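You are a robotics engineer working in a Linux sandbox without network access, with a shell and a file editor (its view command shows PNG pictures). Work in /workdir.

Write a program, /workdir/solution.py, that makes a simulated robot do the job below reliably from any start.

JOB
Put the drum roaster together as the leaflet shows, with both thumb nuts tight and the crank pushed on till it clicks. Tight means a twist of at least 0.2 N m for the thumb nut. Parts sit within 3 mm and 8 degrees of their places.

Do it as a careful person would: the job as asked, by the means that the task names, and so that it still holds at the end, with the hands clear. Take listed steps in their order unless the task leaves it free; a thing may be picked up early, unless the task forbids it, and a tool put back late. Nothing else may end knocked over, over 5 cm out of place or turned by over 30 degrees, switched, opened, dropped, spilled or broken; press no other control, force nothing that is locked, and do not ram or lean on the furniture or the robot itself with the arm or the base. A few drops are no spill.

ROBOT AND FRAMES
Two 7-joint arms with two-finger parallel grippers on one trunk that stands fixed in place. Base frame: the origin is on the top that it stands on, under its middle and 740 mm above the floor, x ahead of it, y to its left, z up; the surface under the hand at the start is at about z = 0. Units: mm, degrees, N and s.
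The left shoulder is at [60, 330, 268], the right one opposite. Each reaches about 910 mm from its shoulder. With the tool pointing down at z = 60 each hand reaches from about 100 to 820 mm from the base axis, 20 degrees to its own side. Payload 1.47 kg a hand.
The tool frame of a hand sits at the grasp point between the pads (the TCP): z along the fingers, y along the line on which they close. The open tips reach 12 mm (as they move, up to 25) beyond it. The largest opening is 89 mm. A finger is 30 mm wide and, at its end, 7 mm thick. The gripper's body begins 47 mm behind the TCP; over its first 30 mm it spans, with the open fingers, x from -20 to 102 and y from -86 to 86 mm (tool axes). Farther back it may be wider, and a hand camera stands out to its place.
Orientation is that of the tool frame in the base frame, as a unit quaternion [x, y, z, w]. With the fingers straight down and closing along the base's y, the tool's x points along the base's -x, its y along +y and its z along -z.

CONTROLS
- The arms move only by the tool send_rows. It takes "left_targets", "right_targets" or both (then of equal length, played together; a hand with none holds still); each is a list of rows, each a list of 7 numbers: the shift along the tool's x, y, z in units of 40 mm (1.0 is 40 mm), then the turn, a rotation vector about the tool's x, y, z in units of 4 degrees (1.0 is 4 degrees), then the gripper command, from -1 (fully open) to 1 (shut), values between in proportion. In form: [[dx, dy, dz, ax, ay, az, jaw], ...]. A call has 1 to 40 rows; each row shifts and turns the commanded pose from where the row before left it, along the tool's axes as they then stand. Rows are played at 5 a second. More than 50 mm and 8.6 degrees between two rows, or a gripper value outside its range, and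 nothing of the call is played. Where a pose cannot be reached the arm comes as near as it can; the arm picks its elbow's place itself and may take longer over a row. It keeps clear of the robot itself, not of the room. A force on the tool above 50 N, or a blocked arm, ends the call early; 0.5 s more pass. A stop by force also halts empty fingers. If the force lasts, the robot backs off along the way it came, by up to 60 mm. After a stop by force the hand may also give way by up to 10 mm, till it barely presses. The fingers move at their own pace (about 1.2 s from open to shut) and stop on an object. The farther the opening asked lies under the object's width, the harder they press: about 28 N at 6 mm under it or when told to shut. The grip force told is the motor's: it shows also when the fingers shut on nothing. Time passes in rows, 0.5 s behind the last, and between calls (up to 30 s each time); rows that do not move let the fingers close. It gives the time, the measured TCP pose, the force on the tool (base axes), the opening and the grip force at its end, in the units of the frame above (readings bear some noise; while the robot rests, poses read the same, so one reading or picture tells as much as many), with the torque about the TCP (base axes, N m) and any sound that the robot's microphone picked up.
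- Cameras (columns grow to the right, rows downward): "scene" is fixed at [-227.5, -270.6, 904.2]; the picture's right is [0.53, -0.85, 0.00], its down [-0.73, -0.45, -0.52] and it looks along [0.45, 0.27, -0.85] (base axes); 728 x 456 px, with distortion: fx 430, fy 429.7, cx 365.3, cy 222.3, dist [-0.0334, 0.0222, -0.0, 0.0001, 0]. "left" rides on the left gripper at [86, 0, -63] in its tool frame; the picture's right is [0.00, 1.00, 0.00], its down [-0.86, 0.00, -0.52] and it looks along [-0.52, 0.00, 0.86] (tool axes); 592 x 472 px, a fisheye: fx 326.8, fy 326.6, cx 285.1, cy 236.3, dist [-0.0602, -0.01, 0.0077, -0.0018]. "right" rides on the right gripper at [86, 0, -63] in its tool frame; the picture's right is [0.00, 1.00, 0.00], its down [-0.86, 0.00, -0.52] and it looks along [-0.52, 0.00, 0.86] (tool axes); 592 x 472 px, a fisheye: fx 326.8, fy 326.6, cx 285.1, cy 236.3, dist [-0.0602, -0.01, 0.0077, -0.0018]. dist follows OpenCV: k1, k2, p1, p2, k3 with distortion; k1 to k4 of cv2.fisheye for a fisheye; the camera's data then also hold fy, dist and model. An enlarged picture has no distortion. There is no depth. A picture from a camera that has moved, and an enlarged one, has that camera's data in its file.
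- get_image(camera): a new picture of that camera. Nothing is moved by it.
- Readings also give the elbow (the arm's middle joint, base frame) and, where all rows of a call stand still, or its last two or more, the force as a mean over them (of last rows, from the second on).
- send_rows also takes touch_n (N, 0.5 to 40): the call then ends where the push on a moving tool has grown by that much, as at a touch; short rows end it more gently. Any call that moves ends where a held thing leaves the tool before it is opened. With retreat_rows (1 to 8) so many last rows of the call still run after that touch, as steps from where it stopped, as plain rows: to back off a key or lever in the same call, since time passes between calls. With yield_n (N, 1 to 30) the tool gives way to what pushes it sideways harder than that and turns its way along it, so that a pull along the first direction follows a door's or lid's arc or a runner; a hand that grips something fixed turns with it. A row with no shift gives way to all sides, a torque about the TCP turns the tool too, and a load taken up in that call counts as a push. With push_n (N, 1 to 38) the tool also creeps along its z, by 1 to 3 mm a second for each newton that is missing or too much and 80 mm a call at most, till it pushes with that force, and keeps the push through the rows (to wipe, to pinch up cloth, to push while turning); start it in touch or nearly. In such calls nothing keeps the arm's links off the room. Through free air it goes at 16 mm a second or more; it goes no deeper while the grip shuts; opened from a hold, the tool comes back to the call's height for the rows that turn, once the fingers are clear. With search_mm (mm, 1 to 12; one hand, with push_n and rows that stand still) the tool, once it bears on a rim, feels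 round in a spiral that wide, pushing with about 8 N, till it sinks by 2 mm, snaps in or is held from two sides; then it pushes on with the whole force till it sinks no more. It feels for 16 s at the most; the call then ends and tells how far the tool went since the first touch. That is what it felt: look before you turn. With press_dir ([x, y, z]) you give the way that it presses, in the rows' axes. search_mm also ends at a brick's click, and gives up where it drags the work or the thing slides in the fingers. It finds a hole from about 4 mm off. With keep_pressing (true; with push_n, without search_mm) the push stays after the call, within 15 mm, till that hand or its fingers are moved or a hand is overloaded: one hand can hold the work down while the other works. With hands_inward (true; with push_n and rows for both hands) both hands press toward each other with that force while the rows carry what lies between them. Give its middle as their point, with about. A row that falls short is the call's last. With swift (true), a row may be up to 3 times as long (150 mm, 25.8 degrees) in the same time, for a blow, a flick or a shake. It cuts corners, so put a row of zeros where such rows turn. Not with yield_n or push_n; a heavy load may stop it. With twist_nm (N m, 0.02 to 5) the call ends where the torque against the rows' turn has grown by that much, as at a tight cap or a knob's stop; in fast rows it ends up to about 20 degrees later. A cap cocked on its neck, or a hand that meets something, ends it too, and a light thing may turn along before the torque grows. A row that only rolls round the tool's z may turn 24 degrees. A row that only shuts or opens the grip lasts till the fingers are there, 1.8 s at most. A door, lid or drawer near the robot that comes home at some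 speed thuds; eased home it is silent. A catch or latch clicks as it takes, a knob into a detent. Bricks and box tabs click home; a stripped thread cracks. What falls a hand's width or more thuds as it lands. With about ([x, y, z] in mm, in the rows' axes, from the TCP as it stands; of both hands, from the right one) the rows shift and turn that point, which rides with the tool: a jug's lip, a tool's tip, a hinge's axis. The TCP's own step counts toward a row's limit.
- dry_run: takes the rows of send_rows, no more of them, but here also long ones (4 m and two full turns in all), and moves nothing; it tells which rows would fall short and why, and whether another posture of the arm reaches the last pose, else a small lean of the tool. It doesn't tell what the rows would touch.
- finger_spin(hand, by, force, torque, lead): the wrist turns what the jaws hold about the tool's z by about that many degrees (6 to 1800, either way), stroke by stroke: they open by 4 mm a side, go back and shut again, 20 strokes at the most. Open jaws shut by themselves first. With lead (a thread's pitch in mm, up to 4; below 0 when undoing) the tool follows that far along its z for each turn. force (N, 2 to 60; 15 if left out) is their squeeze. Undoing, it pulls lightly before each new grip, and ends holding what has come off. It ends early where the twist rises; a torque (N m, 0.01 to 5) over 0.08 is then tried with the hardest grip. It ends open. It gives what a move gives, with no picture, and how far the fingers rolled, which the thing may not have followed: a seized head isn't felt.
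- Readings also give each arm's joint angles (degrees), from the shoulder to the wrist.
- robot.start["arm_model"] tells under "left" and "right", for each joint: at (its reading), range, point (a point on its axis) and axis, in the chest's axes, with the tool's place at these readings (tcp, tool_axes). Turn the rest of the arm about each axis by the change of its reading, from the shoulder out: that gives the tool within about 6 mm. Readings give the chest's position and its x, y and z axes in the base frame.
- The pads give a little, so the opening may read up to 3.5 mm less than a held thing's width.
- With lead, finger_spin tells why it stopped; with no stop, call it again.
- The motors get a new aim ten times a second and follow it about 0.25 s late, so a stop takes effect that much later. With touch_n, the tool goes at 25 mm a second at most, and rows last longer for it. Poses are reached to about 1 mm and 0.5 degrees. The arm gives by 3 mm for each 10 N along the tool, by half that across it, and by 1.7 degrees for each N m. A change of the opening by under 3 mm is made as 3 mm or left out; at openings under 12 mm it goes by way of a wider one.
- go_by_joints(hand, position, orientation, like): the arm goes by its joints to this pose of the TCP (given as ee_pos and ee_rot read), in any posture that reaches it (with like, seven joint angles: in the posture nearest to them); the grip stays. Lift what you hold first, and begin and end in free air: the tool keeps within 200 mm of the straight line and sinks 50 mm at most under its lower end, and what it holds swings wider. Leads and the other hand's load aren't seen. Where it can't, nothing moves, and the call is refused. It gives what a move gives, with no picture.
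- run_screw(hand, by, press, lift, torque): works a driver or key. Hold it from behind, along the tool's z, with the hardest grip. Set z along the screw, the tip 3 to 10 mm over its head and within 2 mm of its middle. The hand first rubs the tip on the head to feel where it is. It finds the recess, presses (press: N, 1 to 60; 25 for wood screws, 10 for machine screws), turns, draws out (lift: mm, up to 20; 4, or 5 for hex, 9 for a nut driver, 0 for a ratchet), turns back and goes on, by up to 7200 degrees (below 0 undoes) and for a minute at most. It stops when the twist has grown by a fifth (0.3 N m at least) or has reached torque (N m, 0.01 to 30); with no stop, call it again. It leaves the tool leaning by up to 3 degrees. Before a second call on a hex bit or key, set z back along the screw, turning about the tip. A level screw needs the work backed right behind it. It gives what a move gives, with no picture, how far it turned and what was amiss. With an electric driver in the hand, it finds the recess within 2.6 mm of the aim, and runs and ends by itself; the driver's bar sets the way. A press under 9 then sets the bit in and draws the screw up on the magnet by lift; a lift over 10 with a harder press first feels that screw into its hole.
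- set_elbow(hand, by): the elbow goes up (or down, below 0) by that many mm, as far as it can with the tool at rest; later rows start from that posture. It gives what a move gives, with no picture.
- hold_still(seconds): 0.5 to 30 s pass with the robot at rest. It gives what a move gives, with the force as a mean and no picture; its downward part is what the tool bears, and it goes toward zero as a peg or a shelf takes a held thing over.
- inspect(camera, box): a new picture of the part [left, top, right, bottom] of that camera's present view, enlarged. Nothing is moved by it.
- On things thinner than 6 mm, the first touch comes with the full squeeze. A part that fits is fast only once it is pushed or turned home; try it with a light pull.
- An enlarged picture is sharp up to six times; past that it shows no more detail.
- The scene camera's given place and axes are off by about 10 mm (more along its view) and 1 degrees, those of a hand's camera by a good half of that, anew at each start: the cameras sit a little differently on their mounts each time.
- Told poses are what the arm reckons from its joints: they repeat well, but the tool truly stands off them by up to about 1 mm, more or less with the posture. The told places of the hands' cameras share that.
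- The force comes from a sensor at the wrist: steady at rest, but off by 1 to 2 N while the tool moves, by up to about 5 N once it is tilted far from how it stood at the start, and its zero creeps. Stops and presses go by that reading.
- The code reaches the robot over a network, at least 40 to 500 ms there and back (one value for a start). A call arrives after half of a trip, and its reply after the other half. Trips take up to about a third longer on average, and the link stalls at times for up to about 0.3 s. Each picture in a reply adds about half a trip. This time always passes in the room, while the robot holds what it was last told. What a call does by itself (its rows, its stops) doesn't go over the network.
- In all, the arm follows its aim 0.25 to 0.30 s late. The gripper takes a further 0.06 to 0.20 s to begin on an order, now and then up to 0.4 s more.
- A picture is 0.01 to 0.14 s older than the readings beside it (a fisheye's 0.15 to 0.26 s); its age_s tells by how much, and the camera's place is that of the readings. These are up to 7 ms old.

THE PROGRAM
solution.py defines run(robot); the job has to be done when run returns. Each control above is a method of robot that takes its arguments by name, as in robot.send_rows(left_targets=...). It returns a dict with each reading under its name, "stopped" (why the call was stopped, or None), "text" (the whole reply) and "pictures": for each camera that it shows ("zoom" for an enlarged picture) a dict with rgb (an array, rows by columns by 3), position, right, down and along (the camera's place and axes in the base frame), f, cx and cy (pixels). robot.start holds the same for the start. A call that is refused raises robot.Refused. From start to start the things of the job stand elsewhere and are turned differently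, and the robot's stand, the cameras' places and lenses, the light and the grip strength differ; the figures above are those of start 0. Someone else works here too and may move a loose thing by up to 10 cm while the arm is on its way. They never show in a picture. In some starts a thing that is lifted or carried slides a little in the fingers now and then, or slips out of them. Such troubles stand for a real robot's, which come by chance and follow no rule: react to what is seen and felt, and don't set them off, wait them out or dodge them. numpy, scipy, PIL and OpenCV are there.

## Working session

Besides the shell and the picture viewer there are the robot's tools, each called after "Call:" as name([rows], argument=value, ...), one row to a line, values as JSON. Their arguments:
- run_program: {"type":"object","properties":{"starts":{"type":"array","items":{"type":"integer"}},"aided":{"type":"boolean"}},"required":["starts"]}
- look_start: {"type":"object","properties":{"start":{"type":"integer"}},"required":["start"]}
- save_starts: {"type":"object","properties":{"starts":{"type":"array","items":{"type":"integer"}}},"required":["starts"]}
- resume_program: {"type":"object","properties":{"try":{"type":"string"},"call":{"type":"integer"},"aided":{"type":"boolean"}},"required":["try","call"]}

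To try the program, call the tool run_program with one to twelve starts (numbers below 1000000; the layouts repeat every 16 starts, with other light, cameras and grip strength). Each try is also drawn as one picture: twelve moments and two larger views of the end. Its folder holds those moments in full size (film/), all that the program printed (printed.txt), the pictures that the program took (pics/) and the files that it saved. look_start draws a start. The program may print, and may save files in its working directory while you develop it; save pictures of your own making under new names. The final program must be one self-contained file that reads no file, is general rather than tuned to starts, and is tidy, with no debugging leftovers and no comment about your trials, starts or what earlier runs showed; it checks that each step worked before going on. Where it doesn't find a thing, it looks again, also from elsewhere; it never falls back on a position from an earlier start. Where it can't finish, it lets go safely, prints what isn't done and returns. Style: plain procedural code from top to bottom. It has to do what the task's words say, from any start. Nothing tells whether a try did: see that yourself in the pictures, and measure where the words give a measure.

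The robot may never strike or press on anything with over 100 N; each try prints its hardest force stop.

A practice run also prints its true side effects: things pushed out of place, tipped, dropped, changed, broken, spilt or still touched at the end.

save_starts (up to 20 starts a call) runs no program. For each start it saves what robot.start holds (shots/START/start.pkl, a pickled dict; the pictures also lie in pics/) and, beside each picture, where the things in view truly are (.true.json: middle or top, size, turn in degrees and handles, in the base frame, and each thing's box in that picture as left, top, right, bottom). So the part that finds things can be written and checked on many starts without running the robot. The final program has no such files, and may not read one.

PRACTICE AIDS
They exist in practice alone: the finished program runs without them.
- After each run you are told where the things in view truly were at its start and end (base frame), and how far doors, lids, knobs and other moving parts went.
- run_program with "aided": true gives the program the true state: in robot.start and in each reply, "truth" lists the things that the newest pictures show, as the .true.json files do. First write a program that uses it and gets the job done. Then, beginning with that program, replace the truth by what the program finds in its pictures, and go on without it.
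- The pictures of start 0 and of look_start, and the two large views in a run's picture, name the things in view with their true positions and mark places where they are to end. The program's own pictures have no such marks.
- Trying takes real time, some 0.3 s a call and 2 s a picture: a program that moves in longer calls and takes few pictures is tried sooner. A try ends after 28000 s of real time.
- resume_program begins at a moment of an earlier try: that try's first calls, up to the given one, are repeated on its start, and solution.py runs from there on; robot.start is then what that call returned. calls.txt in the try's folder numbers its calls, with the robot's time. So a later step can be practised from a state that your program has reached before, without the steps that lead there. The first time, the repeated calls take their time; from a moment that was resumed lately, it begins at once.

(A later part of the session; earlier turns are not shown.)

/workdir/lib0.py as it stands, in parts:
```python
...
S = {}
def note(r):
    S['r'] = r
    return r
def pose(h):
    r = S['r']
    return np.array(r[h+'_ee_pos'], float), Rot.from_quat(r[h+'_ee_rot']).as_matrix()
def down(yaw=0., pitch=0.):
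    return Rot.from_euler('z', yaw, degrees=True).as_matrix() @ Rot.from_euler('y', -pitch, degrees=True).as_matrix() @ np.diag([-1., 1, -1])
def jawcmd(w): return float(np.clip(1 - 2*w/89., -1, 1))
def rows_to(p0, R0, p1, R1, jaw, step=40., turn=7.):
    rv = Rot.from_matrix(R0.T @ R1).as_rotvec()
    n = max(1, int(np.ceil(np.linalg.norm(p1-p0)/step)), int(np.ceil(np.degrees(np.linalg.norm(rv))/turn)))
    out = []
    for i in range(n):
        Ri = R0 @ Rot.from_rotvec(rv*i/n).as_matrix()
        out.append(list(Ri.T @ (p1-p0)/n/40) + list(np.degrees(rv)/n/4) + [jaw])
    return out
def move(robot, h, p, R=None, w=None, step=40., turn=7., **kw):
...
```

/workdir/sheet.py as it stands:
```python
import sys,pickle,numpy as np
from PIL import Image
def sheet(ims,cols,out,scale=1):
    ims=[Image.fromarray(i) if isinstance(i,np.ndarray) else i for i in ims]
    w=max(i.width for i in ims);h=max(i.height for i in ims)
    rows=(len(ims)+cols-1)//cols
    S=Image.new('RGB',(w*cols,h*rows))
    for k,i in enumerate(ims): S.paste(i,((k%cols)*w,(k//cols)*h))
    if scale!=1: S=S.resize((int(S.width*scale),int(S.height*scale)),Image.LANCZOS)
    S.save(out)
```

View /workdir/v/a.png

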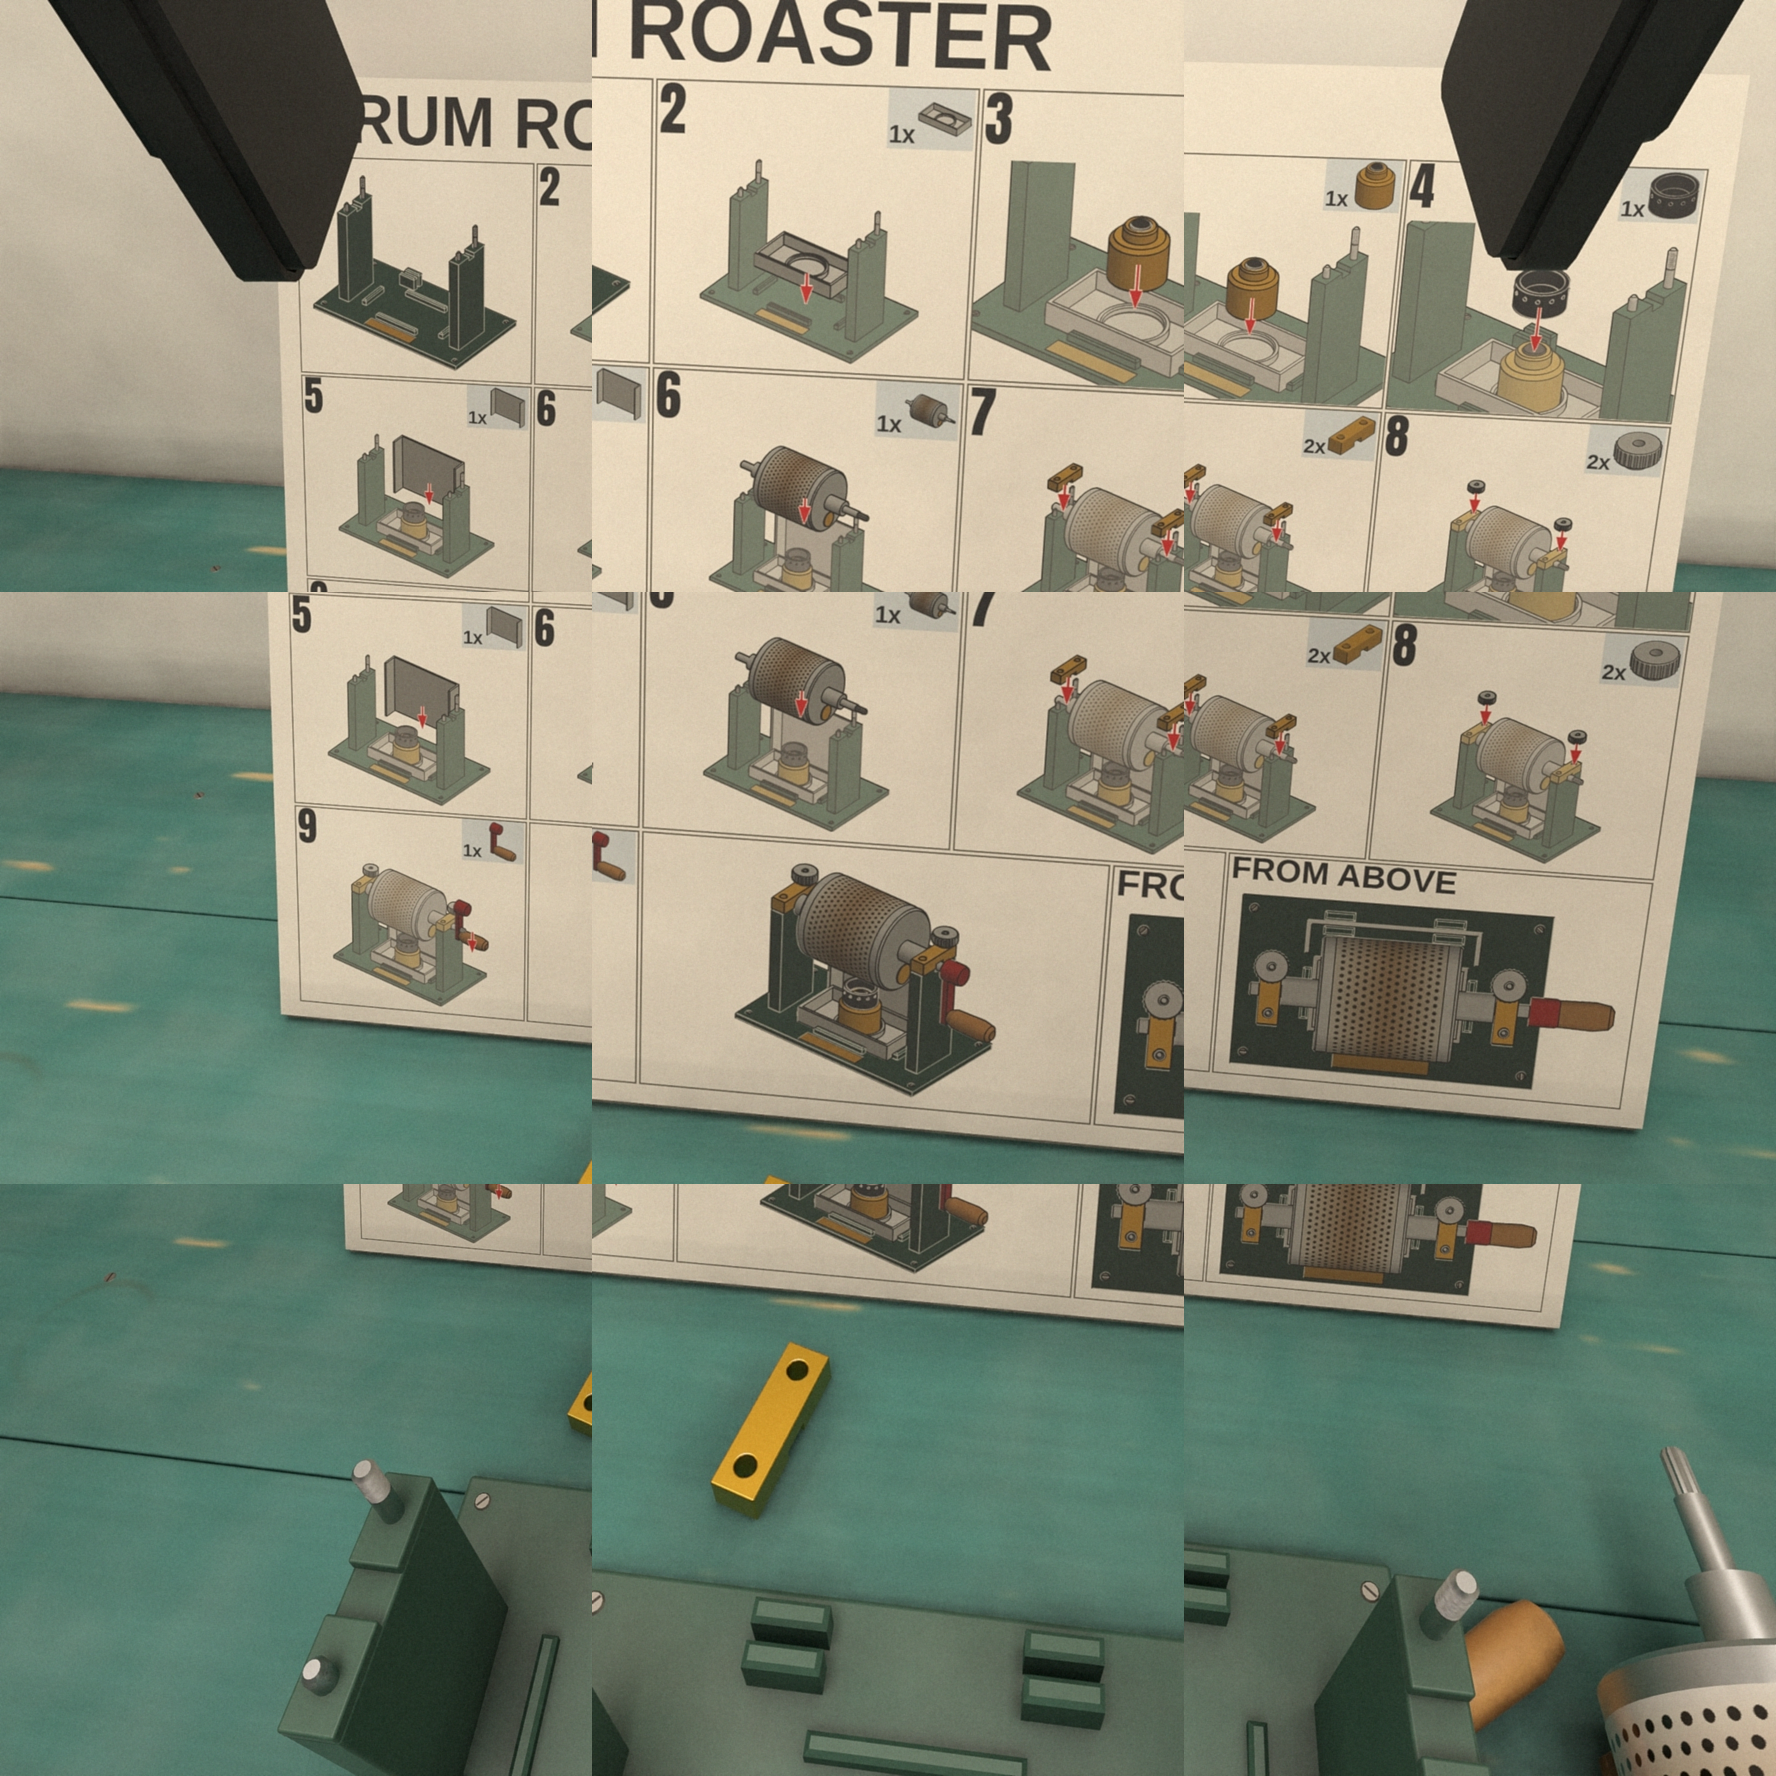

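View /workdir/runs/002_start0/film.png

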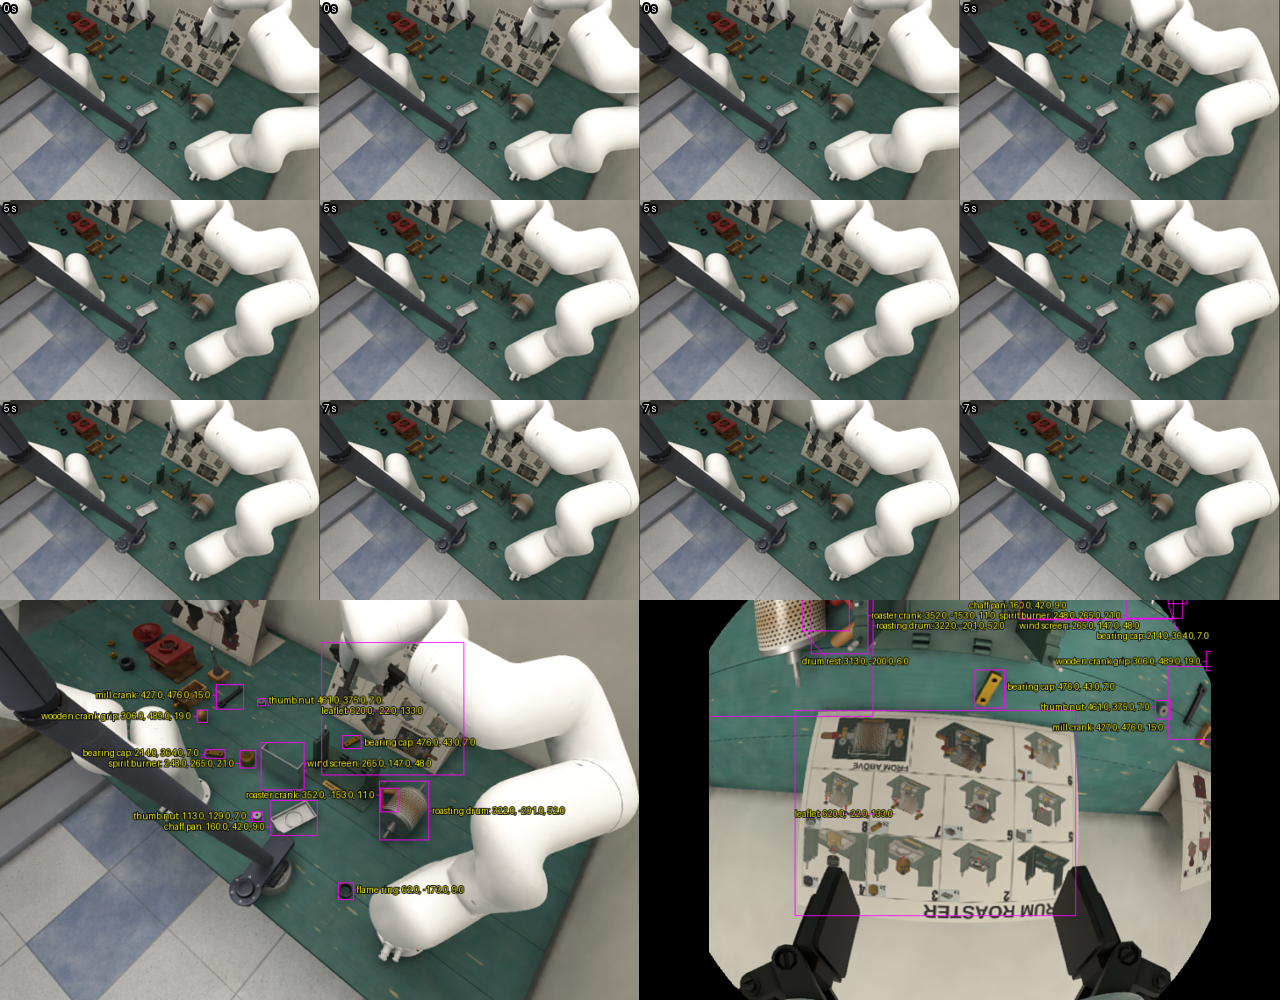

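```bash
cd /workdir; python3 -c "
from sheet import *
sheet([pickle.load(open(f'shots/{s}/start.pkl','rb'))['pictures']['scene']['rgb'] for s in range(4,16)],3,f'v/scene1.png',0.9)
for s in range(16):
    d=pickle.load(open(f'shots/{s}/start.pkl','rb'))
    print(s,d['left_ee_pos'],d['right_ee_pos'],d['left_ee_rot'],d['right_ee_rot'],d['chest position'],d['pictures']['scene']['position'],d['pictures']['scene']['f'],d['pictures']['left']['f'],d['pictures']['right']['f'],d['pictures']['left']['rgb'].shape, d['arm_model']['left']['point'][0])
"
```

```text
0 [400.5, 231.6, 315.3] [366.2, -139.9, 388.6] [0.001, 1.0, 0.0, 0.0] [0.002, 1.0, 0.0, 0.0] [-0.1, 0.0, 267.9] [-227.5 -270.6  904.2] 430.0 326.8 326.8 (472, 592, 3) [60.0, 330.0, 0.0]
1 [461.5, -24.1, 346.5] [360.7, -529.5, 363.7] [0.001, 1.0, 0.0, 0.0] [0.0, 1.0, 0.0, 0.0] [-0.1, 0.1, 268.0] [-168.3  267.7  877.7] 478.7 326.8 326.8 (472, 592, 3) [60.0, 330.0, 0.0]
2 [462.7, -9.3, 357.4] [409.6, -400.6, 321.9] [0.0, 1.0, 0.0, 0.001] [0.0, 1.0, 0.0, 0.0] [0.1, 0.0, 268.2] [5.0000e-01 3.2300e+01 1.0799e+03] 561.5 326.8 326.8 (472, 592, 3) [60.0, 330.0, 0.0]
3 [379.6, 96.6, 394.1] [409.7, -215.6, 309.9] [0.0, 1.0, 0.0, 0.0] [0.001, 1.0, 0.0, 0.001] [0.0, 0.1, 267.8] [-186.2 -463.9  866.8] 601.5 326.8 326.8 (472, 592, 3) [60.0, 330.0, 0.0]
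4 [319.1, 30.9, 366.2] [343.7, -310.1, 350.6] [-0.001, 1.0, 0.0, 0.0] [0.0, 1.0, 0.0, 0.0] [0.0, -0.0, 267.9] [-226.9 -506.8  801.6] 559.9 326.8 326.8 (472, 592, 3) [60.0, 330.0, 0.0]
5 [382.4, 84.0, 375.7] [415.8, -281.7, 344.7] [0.001, 1.0, 0.0, 0.001] [-0.001, 1.0, 0.001, -0.002] [0.1, 0.0, 268.0] [  -1.4 -507.3  958.3] 559.2 326.8 326.8 (472, 592, 3) [60.0, 330.0, 0.0]
6 [391.1, -26.8, 414.0] [395.4, -413.0, 363.4] [-0.001, 1.0, 0.0, 0.001] [0.0, 1.0, 0.001, 0.0] [-0.1, -0.1, 268.0] [  26.3   99.7 1046. ] 601.5 326.8 326.8 (472, 592, 3) [60.0, 330.0, 0.0]
7 [385.2, -71.1, 319.5] [344.2, -525.8, 338.2] [-0.001, 1.0, 0.0, 0.0] [0.0, 1.0, 0.0, 0.0] [0.0, -0.1, 267.9] [-223.3  389.5  744.2] 496.3 326.8 326.8 (472, 592, 3) [60.0, 330.0, 0.0]
8 [330.2, 211.1, 391.8] [317.2, -45.2, 402.6] [-0.001, 1.0, 0.003, 0.001] [0.001, 1.0, 0.0, 0.0] [0.2, -0.1, 268.0] [ -23.8  -75.9 1051.8] 456.6 326.8 326.8 (472, 592, 3) [60.0, 330.0, 0.0]
9 [362.0, 147.7, 357.0] [349.8, -175.7, 402.7] [0.002, 1.0, 0.0, 0.0] [0.0, 1.0, 0.0, -0.001] [0.1, 0.1, 267.9] [  56.5  -57.9 1077.3] 484.4 326.8 326.8 (472, 592, 3) [60.0, 330.0, 0.0]
10 [373.1, 118.8, 406.3] [358.4, -158.5, 340.7] [0.0, 1.0, 0.0, 0.0] [0.0, 1.0, 0.0, 0.0] [0.0, -0.2, 268.0] [187.6 604.1 794.4] 467.1 326.8 326.8 (472, 592, 3) [60.0, 330.0, 0.0]
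11 [380.1, 95.0, 378.7] [421.0, -297.7, 349.8] [0.0, 1.0, -0.002, 0.0] [-0.001, 1.0, 0.0, 0.0] [-0.0, -0.1, 268.0] [-198.4  379.9  931.1] 601.5 326.8 326.8 (472, 592, 3) [60.0, 330.0, 0.0]
12 [373.3, 273.3, 320.0] [385.4, -70.7, 366.1] [0.001, 1.0, 0.0, 0.0] [0.001, 1.0, 0.0, 0.001] [-0.1, -0.1, 268.0] [-118.1 1117.4  544.1] 601.5 326.8 326.8 (472, 592, 3) [60.0, 330.0, 0.0]
13 [395.8, 239.0, 340.0] [377.9, -102.7, 331.3] [-0.001, 1.0, 0.0, 0.0] [0.0, 1.0, 0.0, 0.0] [0.0, -0.2, 268.1] [ -65.8 -115.9 1052.3] 413.1 326.8 326.8 (472, 592, 3) [60.0, 330.0, 0.0]
14 [326.9, 215.6, 360.0] [460.6, -45.7, 348.4] [0.0, 1.0, 0.0, 0.0] [0.0, 1.0, 0.0, 0.0] [-0.0, 0.0, 268.0] [-114.2 -279.   902.2] 510.8 326.8 326.8 (472, 592, 3) [60.0, 330.0, 0.0]
15 [418.0, 198.0, 316.7] [371.0, -125.4, 376.7] [0.003, 1.0, 0.0, 0.001] [0.001, 1.0, 0.0, 0.0] [-0.1, -0.0, 268.0] [-198.7 -431.7  830.9] 601.5 326.8 326.8 (472, 592, 3) [60.0, 330.0, 0.0]
```

View /workdir/v/scene1.png

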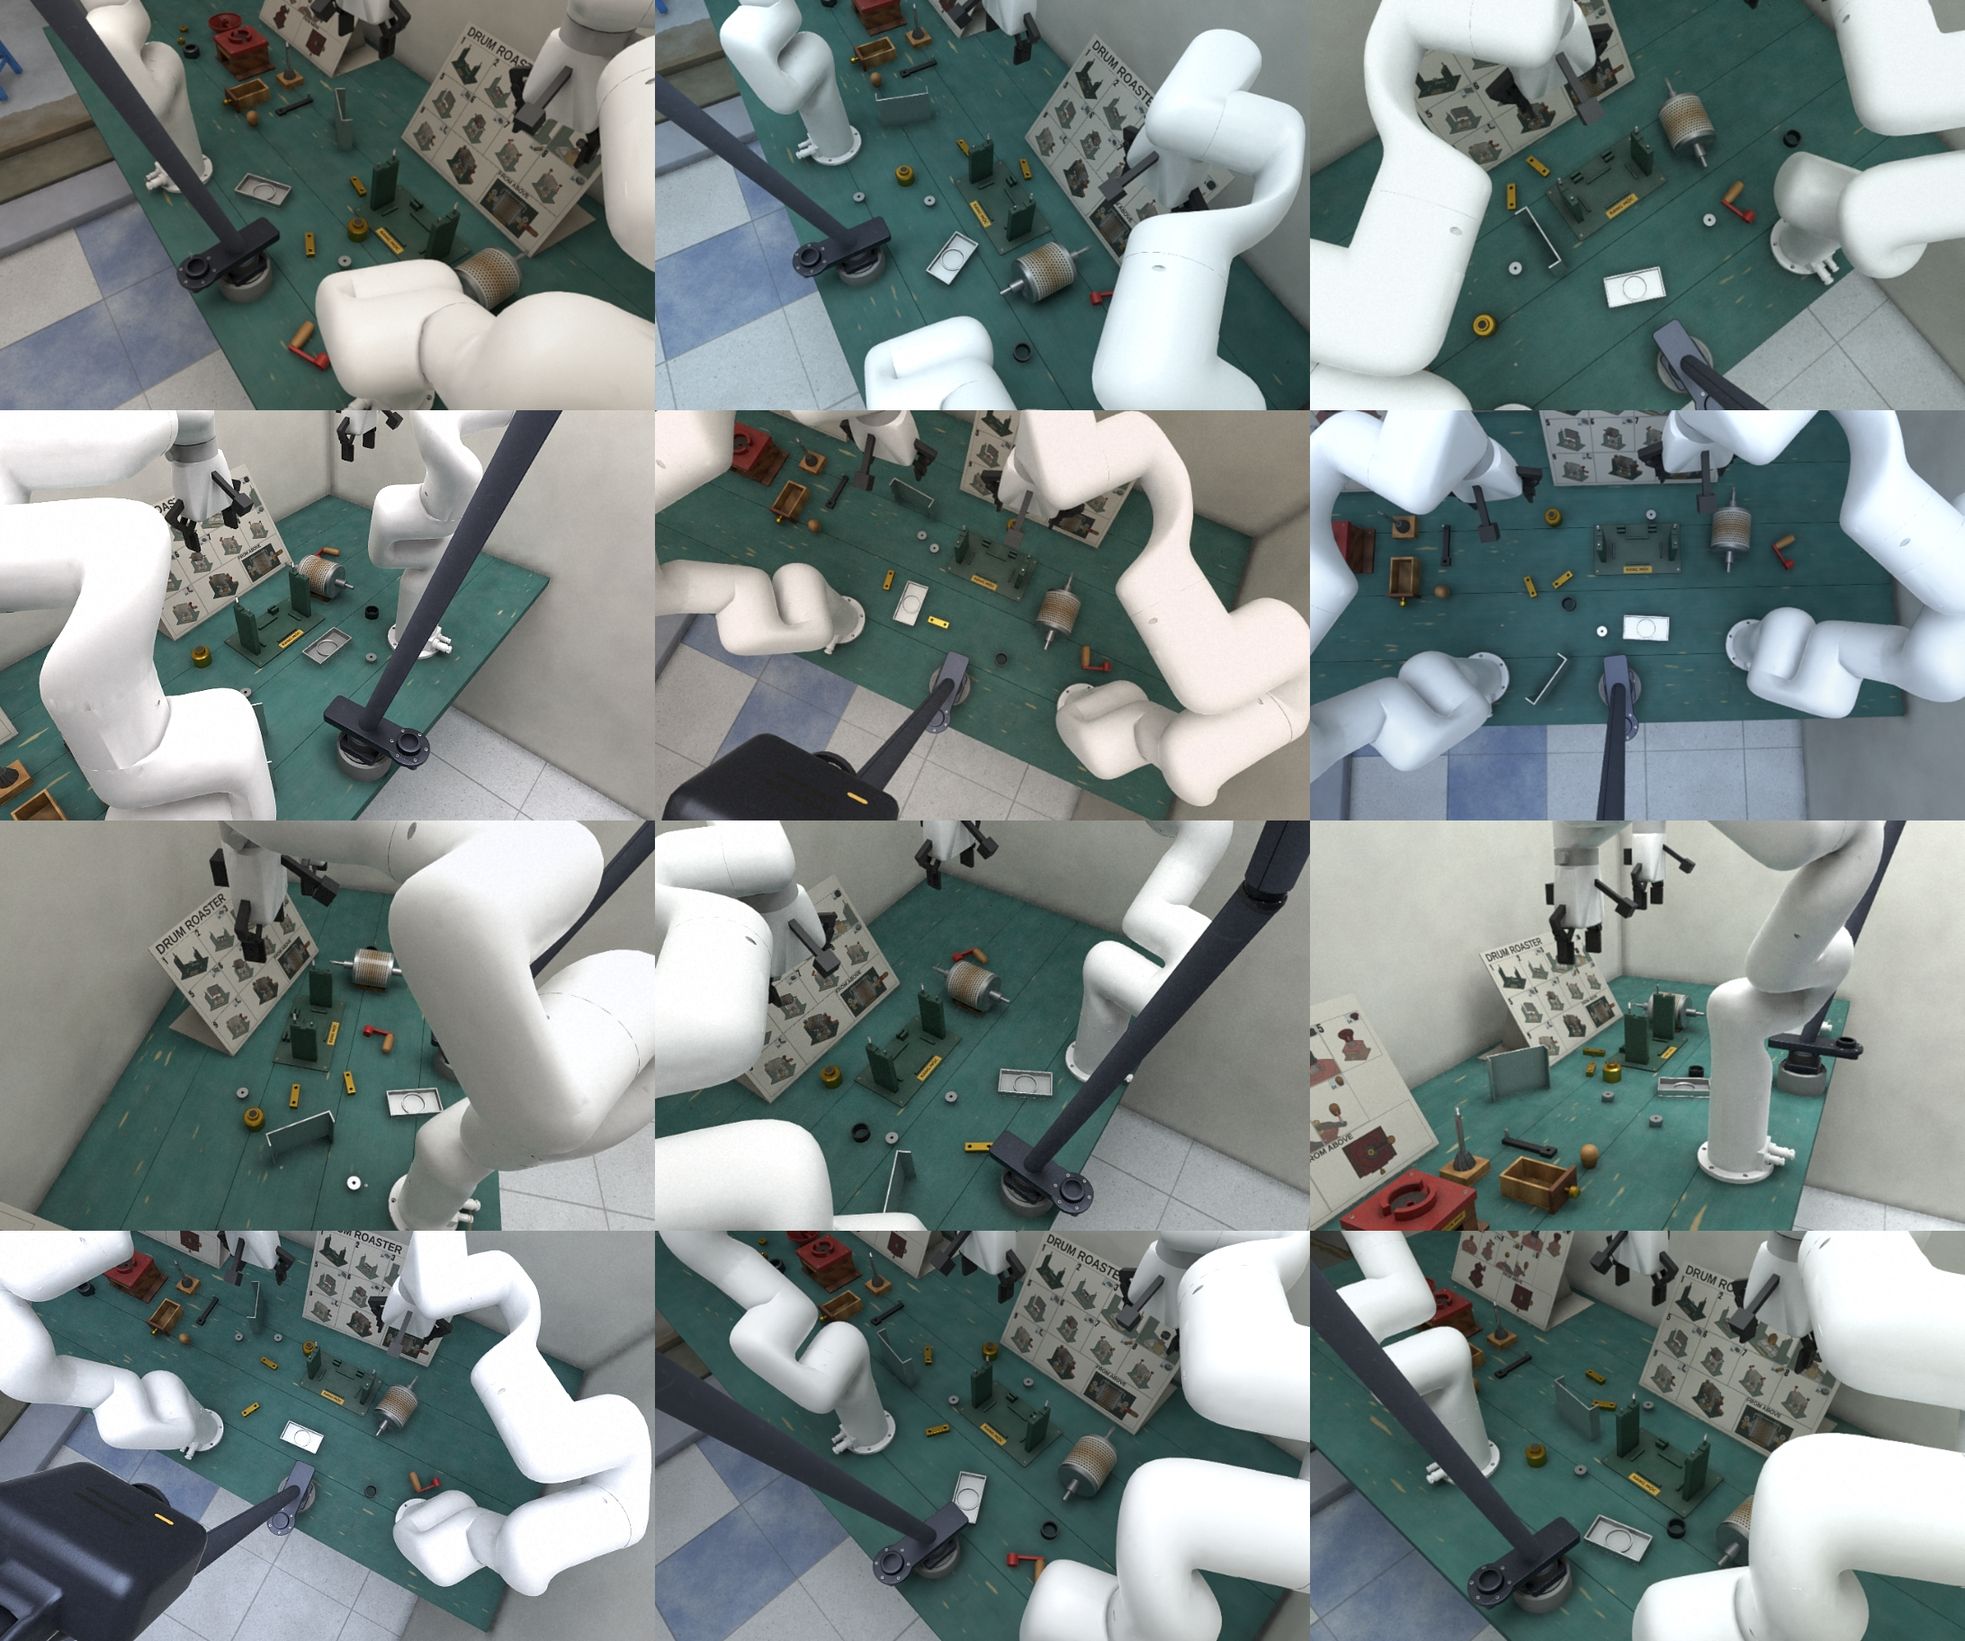

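```bash
cd /workdir; cat >> lib0.py <<'E'
PICS = []
def still(robot, h, n=2, w=None):
    if w is not None: S[h+'w'] = w
    return note(robot.send_rows(**{h+'_targets': [[0]*6+[jawcmd(S.get(h+'w', 89))]]*n}))
def keep(h, pic, tag):
    p, R = pose(h)
    PICS.append(dict(pic, hand=h, p=p, R=R, tag=tag, w=S['r'][h+'_grip_width'], truth=S['r'].get('truth')))
    return PICS[-1]
def snap(robot, h, tag=''):
    return keep(h, robot.get_image(camera=h)['pictures'][h], tag)
def fish_px(h, X):
    p, R = pose(h)
    c = (np.atleast_2d(X) - p) @ R - [86, 0, -63]
    c = c @ np.array([[0,1,0],[-.8564,0,-.5163],[-.5163,0,.8564]]).T
    r = np.hypot(c[:,0], c[:,1]) + 1e-9; t = np.arctan2(r, c[:,2])
    td = t*(1-.0602*t**2-.01*t**4+.0077*t**6-.0018*t**8)
    return c[:,:2]/r[:,None]*td[:,None]*326.8 + [285.1, 236.3], np.linalg.norm(c, axis=1)
def zoom(robot, h, X, rad, tag=''):
    u, d = fish_px(h, np.array(X, float)); u = u[0]; s = 326.8*rad/d[0]
    box = [int(max(0,u[0]-s)), int(max(0,u[1]-s)), int(min(591,u[0]+s)), int(min(471,u[1]+s))]
    try:
        return keep(h, robot.inspect(camera=h, box=box)['pictures']['zoom'], tag)
    except Exception as e: print('zoom failed', e)
def aim(X, yaw, pitch, dist):
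    R = down(yaw, pitch)
    return np.array(X, float) - R @ (np.array([86, 0, -63]) + dist*np.array([-.5163,0,.8564])), R
def dump():
    pickle.dump(PICS, open('pics.pkl', 'wb'))
E
cat > ex.py <<'E'
def run(robot):
    note(robot.start)
    move(robot, 'left', [300, 330, 400], down(0))
    h='right'
    C=np.array([345,-20,60.])
    for yaw,pitch,d in [(0,-30,330),(0,0,330),(50,-10,320),(95,0,320),(140,-10,330),(-45,-10,320),(-90,0,320),(0,15,300)]:
        p,R=aim(C,yaw,pitch,d)
        if yaw==-45: move(robot,h,pose(h)[0],down(50,0))
        move(robot,h,p,R); r=still(robot,h); print(r[h+'_ee_pos'], r[h+'_ee_rot'], r['text'].split('\n')[-3])
        snap(robot,h,'stand')
        zoom(robot,h,C,130,'stand')
        for dy in (-80,0,80):
            zoom(robot,h,C+[0,dy,50 if dy else -50],55,'stand')
    dump()
    move(robot,h,[350,-400,300],down(0))
    move(robot,h,[350,-400,60],down(0))
    for w in (89,70,60,45,30,16,0):
        still(robot,h,7,w)
        snap(robot,h,'finger')
        move(robot,h,[350,-400,30],down(0))
        r=move(robot,h,[350,-400,5],down(0),step=1,touch_n=3)
        r=still(robot,h,3); print('TIP',w,r[h+'_grip_width'],r[h+'_ee_pos'],r[h+'_wrist_force'])
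        move(robot,h,[350,-400,60],down(0))
    p,R=pose(h)
    r=robot.dry_run(right_targets=rows_to(p,R,np.array([120,-330,30.]),R,0)); print({k:v for k,v in r.items()})
    r=robot.dry_run(right_targets=rows_to(p,R,np.array([320,-330,30.]),R,0)); print({k:v for k,v in r.items()})
    dump()
E
cat lib0.py ex.py > solution.py
```

```text
(no output)
```

Call:
run_program(starts=[0], aided=true)

```text
start 0: the program ran to its end; ended at 129 s after 104 calls; force stops 0; side effects: pressed on wallx+ with the arm or base; picture: runs/003_start0/film.png
truly, at the start (base frame, mm): chaff pan middle [160.0, 42.0, 9.0], turned 153.0 degrees; spirit burner middle [248.0, 265.0, 21.0], turned 89.0 degrees; flame ring middle [62.0, -173.0, 9.0], turned 135.0 degrees; wind screen middle [265.0, 147.0, 48.0], turned 87.0 degrees; roasting drum middle [322.0, -201.0, 52.0], turned -96.0 degrees; bearing cap middle [476.0, 43.0, 7.0], turned 68.0 degrees; bearing cap middle [214.0, 364.0, 7.0], turned 22.0 degrees; thumb nut middle [461.0, 375.0, 7.0], turned -46.0 degrees; thumb nut middle [113.0, 129.0, 7.0], turned 17.0 degrees; roaster crank middle [352.0, -153.0, 11.0], turned 27.0 degrees; drum rest middle [313.0, -200.0, 6.0], turned -96.0 degrees; mill crank middle [427.0, 476.0, 15.0], turned -6.0 degrees; wooden crank grip middle [306.0, 489.0, 19.0], turned -96.0 degrees; leaflet middle [620.0, -22.0, 133.0], turned -96.0 degrees; burr spindle middle [486.0, 576.0, 67.0], turned -96.0 degrees
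truly, at the end (base frame, mm): chaff pan middle [160.0, 42.0, 9.0], turned 153.0 degrees; spirit burner middle [248.0, 265.0, 21.0], turned 89.0 degrees; flame ring middle [62.0, -173.0, 9.0], turned 135.0 degrees; wind screen middle [265.0, 147.0, 48.0], turned 87.0 degrees; roasting drum middle [324.0, -202.0, 52.0], turned -96.0 degrees; bearing cap middle [476.0, 43.0, 7.0], turned 68.0 degrees; bearing cap middle [214.0, 364.0, 7.0], turned 22.0 degrees; thumb nut middle [461.0, 375.0, 7.0], turned -46.0 degrees; thumb nut middle [113.0, 129.0, 7.0], turned 17.0 degrees; roaster crank middle [352.0, -153.0, 11.0], turned 27.0 degrees; drum rest middle [312.0, -201.0, 6.0], turned -96.0 degrees; leaflet middle [620.0, -22.0, 133.0], turned -96.0 degrees; wooden crank grip middle [306.0, 489.0, 19.0], turned -96.0 degrees; mill crank middle [427.0, 476.0, 15.0], turned -6.0 degrees
6.0, 'tilt': 0, 'foot_top_z': [0.0, 12.0]}, {'name': 'leaflet', 'centre': [620.0, -22.0, 133.0], 'size': [420.0, 193.0, 265.0], 'yaw': -96.0, 'tilt': 0, 'foot_top_z': [0.0, 265.0]}, {'name': 'wooden crank grip', 'centre': [306.0, 489.0, 19.0], 'size': [30.0, 30.0, 38.0], 'yaw': -96.0, 'tilt': 0, 'foot_top_z': [0.0, 38.0]}, {'name': 'mill crank', 'centre': [427.0, 476.0, 15.0], 'size': [106.0, 22.0, 29.0], 'yaw': -6.0, 'tilt': 0, 'foot_top_z': [0.0, 29.0]}], 'pictures': {}}
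{'stopped': None, 'text': 'every row is in reach', 'every row is in reach': '', 'truth': [{'name': 'chaff pan', 'centre': [160.0, 42.0, 9.0], 'size': [110.0, 58.0, 18.0], 'yaw': 153.0, 'tilt': 0, 'foot_top_z': [0.0, 18.0]}, {'name': 'spirit burner', 'centre': [248.0, 265.0, 21.0], 'size': [42.0, 42.0, 42.0], 'yaw': 89.0, 'tilt': 0, 'foot_top_z': [0.0, 42.0]}, {'name': 'flame ring', 'centre': [62.0, -173.0, 9.0], 'size': [34.0, 34.0, 18.0], 'yaw': 135.0, 'tilt': 0, 'foot_top_z': [0.0, 18.0]}, {'name': 'wind screen', 'centre': [265.0, 147.0, 48.0], 'size': [124.0, 26.0, 95.0], 'yaw': 87.0, 'tilt': 0, 'foot_top_z': [0.0, 95.0]}, {'name': 'roasting drum', 'centre': [324.0, -202.0, 52.0], 'size': [90.0, 90.0, 217.0], 'yaw': -96.0, 'tilt': 90, 'foot_top_z': [7.0, 97.0]}, {'name': 'bearing cap', 'centre': [476.0, 43.0, 7.0], 'size': [16.0, 54.0, 14.0], 'yaw': 68.0, 'tilt': 0, 'foot_top_z': [0.0, 14.0]}, {'name': 'bearing cap', 'centre': [214.0, 364.0, 7.0], 'size': [16.0, 54.0, 14.0], 'yaw': 22.0, 'tilt': 0, 'foot_top_z': [0.0, 14.0]}, {'name': 'thumb nut', 'centre': [461.0, 375.0, 7.0], 'size': [24.0, 24.0, 14.0], 'yaw': -46.0, 'tilt': 0, 'foot_top_z': [0.0, 14.0]}, {'name': 'thumb nut', 'centre': [113.0, 129.0, 7.0], 'size': [24.0, 24.0, 14.0], 'yaw': 17.0, 'tilt': 0, 'foot_top_z': [0.0, 14.0]}, {'name': 'roaster crank', 'centre': [352.0, -153.0, 11.0], 'size': [76.0, 22.0, 59.0], 'yaw': 27.0, 'tilt': 91, 'foot_top_z': [-1.0, 23.0]}, {'name': 'drum rest', 'centre': [312.0, -201.0, 6.0], 'size': [64.0, 80.0, 12.0], 'yaw': -96.0, 'tilt': 0, 'foot_top_z': [0.0, 12.0]}, {'name': 'leaflet', 'centre': [620.0, -22.0, 133.0], 'size': [420.0, 193.0, 265.0], 'yaw': -96.0, 'tilt': 0, 'foot_top_z': [0.0, 265.0]}, {'name': 'wooden crank grip', 'centre': [306.0, 489.0, 19.0], 'size': [30.0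, 30.0, 38.0], 'yaw': -96.0, 'tilt': 0, 'foot_top_z': [0.0, 38.0]}, {'name': 'mill crank', 'centre': [427.0, 476.0, 15.0], 'size': [106.0, 22.0, 29.0], 'yaw': -6.0, 'tilt': 0, 'foot_top_z': [0.0, 29.0]}], 'pictures': {}}
```

```bash
cd /workdir; cut -c1-330 runs/003_start0/printed.txt | grep -v "^right to \[ 350 -400   [36]0"; python3 -c "
from sheet import *
P=pickle.load(open('runs/003_start0/pics.pkl','rb'))
print(len(P))
sheet([p['rgb'] for p in P[1:40:5]],4,'v/a.png',0.8)
"
```

```text
left to [300 330 400] at [299.8 330.1 399.6] rot err 0.20 F [0.2, -0.3, 0.3] w 88.8 J [39.8, -48.6, -20.2, 123.8, -15.3, 102.4, -157.4]
right to [381.7 -20.  292.4] at [381.8 -19.2 293. ] rot err 0.33 F [0.6, 0.3, 0.2] w 88.8 J [56.0, 15.5, -25.4, 88.3, 21.4, 103.7, -149.9]
[381.2, -19.6, 292.7] [0.0, 0.966, -0.001, -0.257] right joints allow a turn about the tool's z of: [360.0, -20.0]
right to [260.6 -20.  279.6] at [260.9 -19.9 279.8] rot err 0.20 F [0.1, 0.1, -0.4] w 88.8 J [69.6, -21.6, -10.8, 129.4, -4.1, 71.7, -119.1]
[261.4, -19.8, 279.8] [0.0, 1.0, 0.003, -0.001] right joints allow a turn about the tool's z of: [340.0, -60.0]
right to [318.4 -51.7 281.6] at [318.1 -51.8 282.1] rot err 0.30 F [0.2, -0.1, -0.7] w 88.8 J [89.8, -13.7, -38.1, 117.6, -8.0, 83.6, -175.1]
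[318.2, -51.7, 281.6] [-0.421, 0.903, -0.038, -0.08] right joints allow a turn about the tool's z of: [350.0, 0.0]
right to [351.9 -98.9 271. ] at [351.7 -99.2 270.9] rot err 0.16 F [-0.1, 0.1, -0.2] w 88.8 J [151.2, -93.3, -47.4, 121.9, -67.2, 127.0, -175.4]
[351.9, -99.0, 271.6] [0.737, -0.676, 0.0, 0.0] right joints allow a turn about the tool's z of: [360.0, 0.0]
right to [379.4 -48.9 290.9] at [356.2 -89.8 275. ] rot err 37.68 F [-0.2, -0.4, -0.2] w 88.8 J [175.2, -108.5, -30.5, 117.4, -79.5, 152.1, -175.3]
[356.1, -89.8, 275.1] [0.784, -0.621, 0.015, 0.006] right joints allow a turn about the tool's z of: [360.0, 0.0]
right to [356.1 -89.8 275.1] at [356.4 -90.2 274.9] rot err 0.26 F [0.0, -0.4, 0.0] w 88.8 J [152.0, -91.1, -48.5, 119.8, -67.2, 125.9, -131.1]
right to [315.8   9.2 281.6] at [315.7   9.8 281.8] rot err 0.26 F [0.0, 0.1, -0.5] w 88.8 J [154.6, -77.3, -59.1, 115.1, -58.0, 102.9, -35.1]
[315.5, 9.8, 281.9] [0.38, 0.921, 0.036, -0.08] right joints allow a turn about the tool's z of: [250.0, -150.0]
right to [345.   59.2 271. ] at [345.3  58.7 270.7] rot err 0.53 F [0.0, -0.2, -0.3] w 88.8 J [163.9, -61.4, -71.6, 103.3, -57.5, 99.5, 4.9]
[345.0, 58.5, 270.8] [0.708, 0.707, -0.002, 0.001] right joints allow a turn about the tool's z of: [200.0, -180.0]
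right to [228.3 -20.  229.5] at [228.8 -20.  229.5] rot err 0.13 F [-0.1, -0.1, 0.1] w 88.8 J [157.6, -75.1, -55.4, 137.9, -67.1, 108.1, -59.8]
[229.0, -19.5, 229.4] [0.001, 0.991, 0.0, 0.131] right joints allow a turn about the tool's z of: [260.0, -120.0]
stopped stopped in row 10 (right hand): the arm was blocked (upper arm on something outside); the commanded pose is now the measured one
right to [ 350 -400  300] at [ 321.1 -308.2  282.7] rot err 3.62 F [-0.1, -0.2, -0.3] w 88.8 J [125.2, -107.0, -28.8, 136.0, -54.7, 142.2, -93.6]
stopped stopped in row 3 (right hand): the arm was blocked; the commanded pose is now the measured one
stopped stopped in row 3 (right hand): the arm was blocked (upper arm on something outside); the commanded pose is now the measured one
stopped stopped in row 2 (right hand): the arm was blocked (upper arm on something outside); the commanded pose is now the measured one
right to [ 350 -400    5] at [ 327.9 -313.2  235.2] rot err 4.14 F [-0.2, -0.3, -0.3] w 88.8 J [122.4, -115.6, -33.5, 141.6, -61.0, 143.6, -99.5]
TIP 89 88.8 [327.8, -313.3, 235.2] [-0.3, -0.4, -0.4]
stopped stopped in row 2 (right hand): the arm was blocked (upper arm on something outside); the commanded pose is now the measured one
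stopped stopped in row 2 (right hand): the arm was blocked (upper arm on something outside); the commanded pose is now the measured one
stopped stopped in row 3 (right hand): the arm was blocked (upper arm on something outside); the commanded pose is now the measured one
right to [ 350 -400    5] at [ 331.4 -292.8  217.6] rot err 4.51 F [0.0, -0.1, -0.4] w 70.0 J [121.0, -115.3, -39.0, 143.6, -64.0, 139.8, -100.4]
TIP 70 70.0 [331.4, -292.9, 217.6] [0.0, -0.2, -0.5]
stopped stopped in row 2 (right hand): the arm was blocked (upper arm on something outside); the commanded pose is now the measured one
stopped stopped in row 2 (right hand): the arm was blocked (upper arm on something outside); the commanded pose is now the measured one
stopped stopped in row 3 (right hand): the arm was blocked (upper arm on something outside); the commanded pose is now the measured one
right to [ 350 -400    5] at [ 334.6 -271.4  196. ] rot err 6.19 F [0.1, -0.2, -0.6] w 59.9 J [119.8, -115.2, -45.1, 145.5, -67.6, 135.9, -102.3]
TIP 60 59.9 [334.6, -271.3, 196.0] [0.0, -0.3, -0.4]
stopped stopped in row 2 (right hand): the arm was blocked (upper arm on something outside); the commanded pose is now the measured one
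stopped stopped in row 2 (right hand): the arm was blocked (upper arm on something outside); the commanded pose is now the measured one
stopped stopped in row 3 (right hand): the arm was blocked (upper arm on something outside); the commanded pose is now the measured one
right to [ 350 -400    5] at [ 337.7 -254.5  178.6] rot err 6.84 F [0.1, -0.3, -0.7] w 44.8 J [119.2, -114.8, -49.9, 146.6, -70.7, 132.8, -102.9]
TIP 45 44.8 [337.7, -254.6, 178.5] [0.0, -0.3, -0.7]
stopped stopped in row 2 (right hand): the arm was blocked (upper arm on something outside); the commanded pose is now the measured one
stopped stopped in row 2 (right hand): the arm was blocked (upper arm on something outside); the commanded pose is now the measured one
stopped stopped in row 3 (right hand): the arm was blocked (upper arm on something outside); the commanded pose is now the measured one
right to [ 350 -400    5] at [ 338.8 -237.5  161.8] rot err 8.04 F [0.0, -0.1, -0.4] w 30.0 J [118.0, -113.9, -54.9, 147.1, -72.8, 128.6, -104.2]
TIP 30 30.0 [338.8, -237.4, 161.7] [0.3, -0.2, -0.5]
stopped stopped in row 2 (right hand): the arm was blocked (upper arm on something outside); the commanded pose is now the measured one
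stopped stopped in row 2 (right hand): the arm was blocked (upper arm on something outside); the commanded pose is now the measured one
stopped stopped in row 4 (right hand): the arm was blocked (upper arm on something outside); the commanded pose is now the measured one
right to [ 350 -400    5] at [ 339.2 -233.4  147.7] rot err 8.73 F [0.2, -0.2, -0.7] w 16.0 J [116.9, -115.3, -57.8, 147.8, -74.9, 127.6, -105.6]
TIP 16 16.0 [339.2, -233.5, 147.6] [0.1, -0.3, -0.6]
stopped stopped in row 2 (right hand): the arm was blocked (upper arm on something outside); the commanded pose is now the measured one
stopped stopped in row 2 (right hand): the arm was blocked (upper arm on something outside); the commanded pose is now the measured one
stopped stopped in row 3 (right hand): the arm was blocked (upper arm on something outside); the commanded pose is now the measured one
right to [ 350 -400    5] at [ 339.  -217.8  134.5] rot err 9.89 F [-0.1, -0.2, -0.6] w 0.0 J [116.4, -113.4, -62.0, 147.9, -76.3, 123.5, -106.2]
TIP 0 0.0 [339.0, -217.9, 134.4] [0.0, -0.3, -0.5]
stopped stopped in row 2 (right hand): the arm was blocked (upper arm on something outside); the commanded pose is now the measured one
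{'stopped': None, 'text': "right hand would fall short: row 4, 5, 6, 7 (row 4: the arm would meet the robot's body; short by 17.0 mm and 0.0 degrees; no clear posture reaches the last pose from here)", 'right hand would fall short': "row 4, 5, 6, 7 (row 4: the arm would meet the robot's body; short by 17.0 mm and 0.0 degrees; no
{'stopped': None, 'text': 'every row is in reach', 'every row is in reach': '', 'truth': [{'name': 'chaff pan', 'centre': [160.0, 42.0, 9.0], 'size': [110.0, 58.0, 18.0], 'yaw': 153.0, 'tilt': 0, 'foot_top_z': [0.0, 18.0]}, {'name': 'spirit burner', 'centre': [248.0, 265.0, 21.0], 'size': [42.0, 42.0, 42.0], 'yaw': 89.0, 'tilt':
47
```

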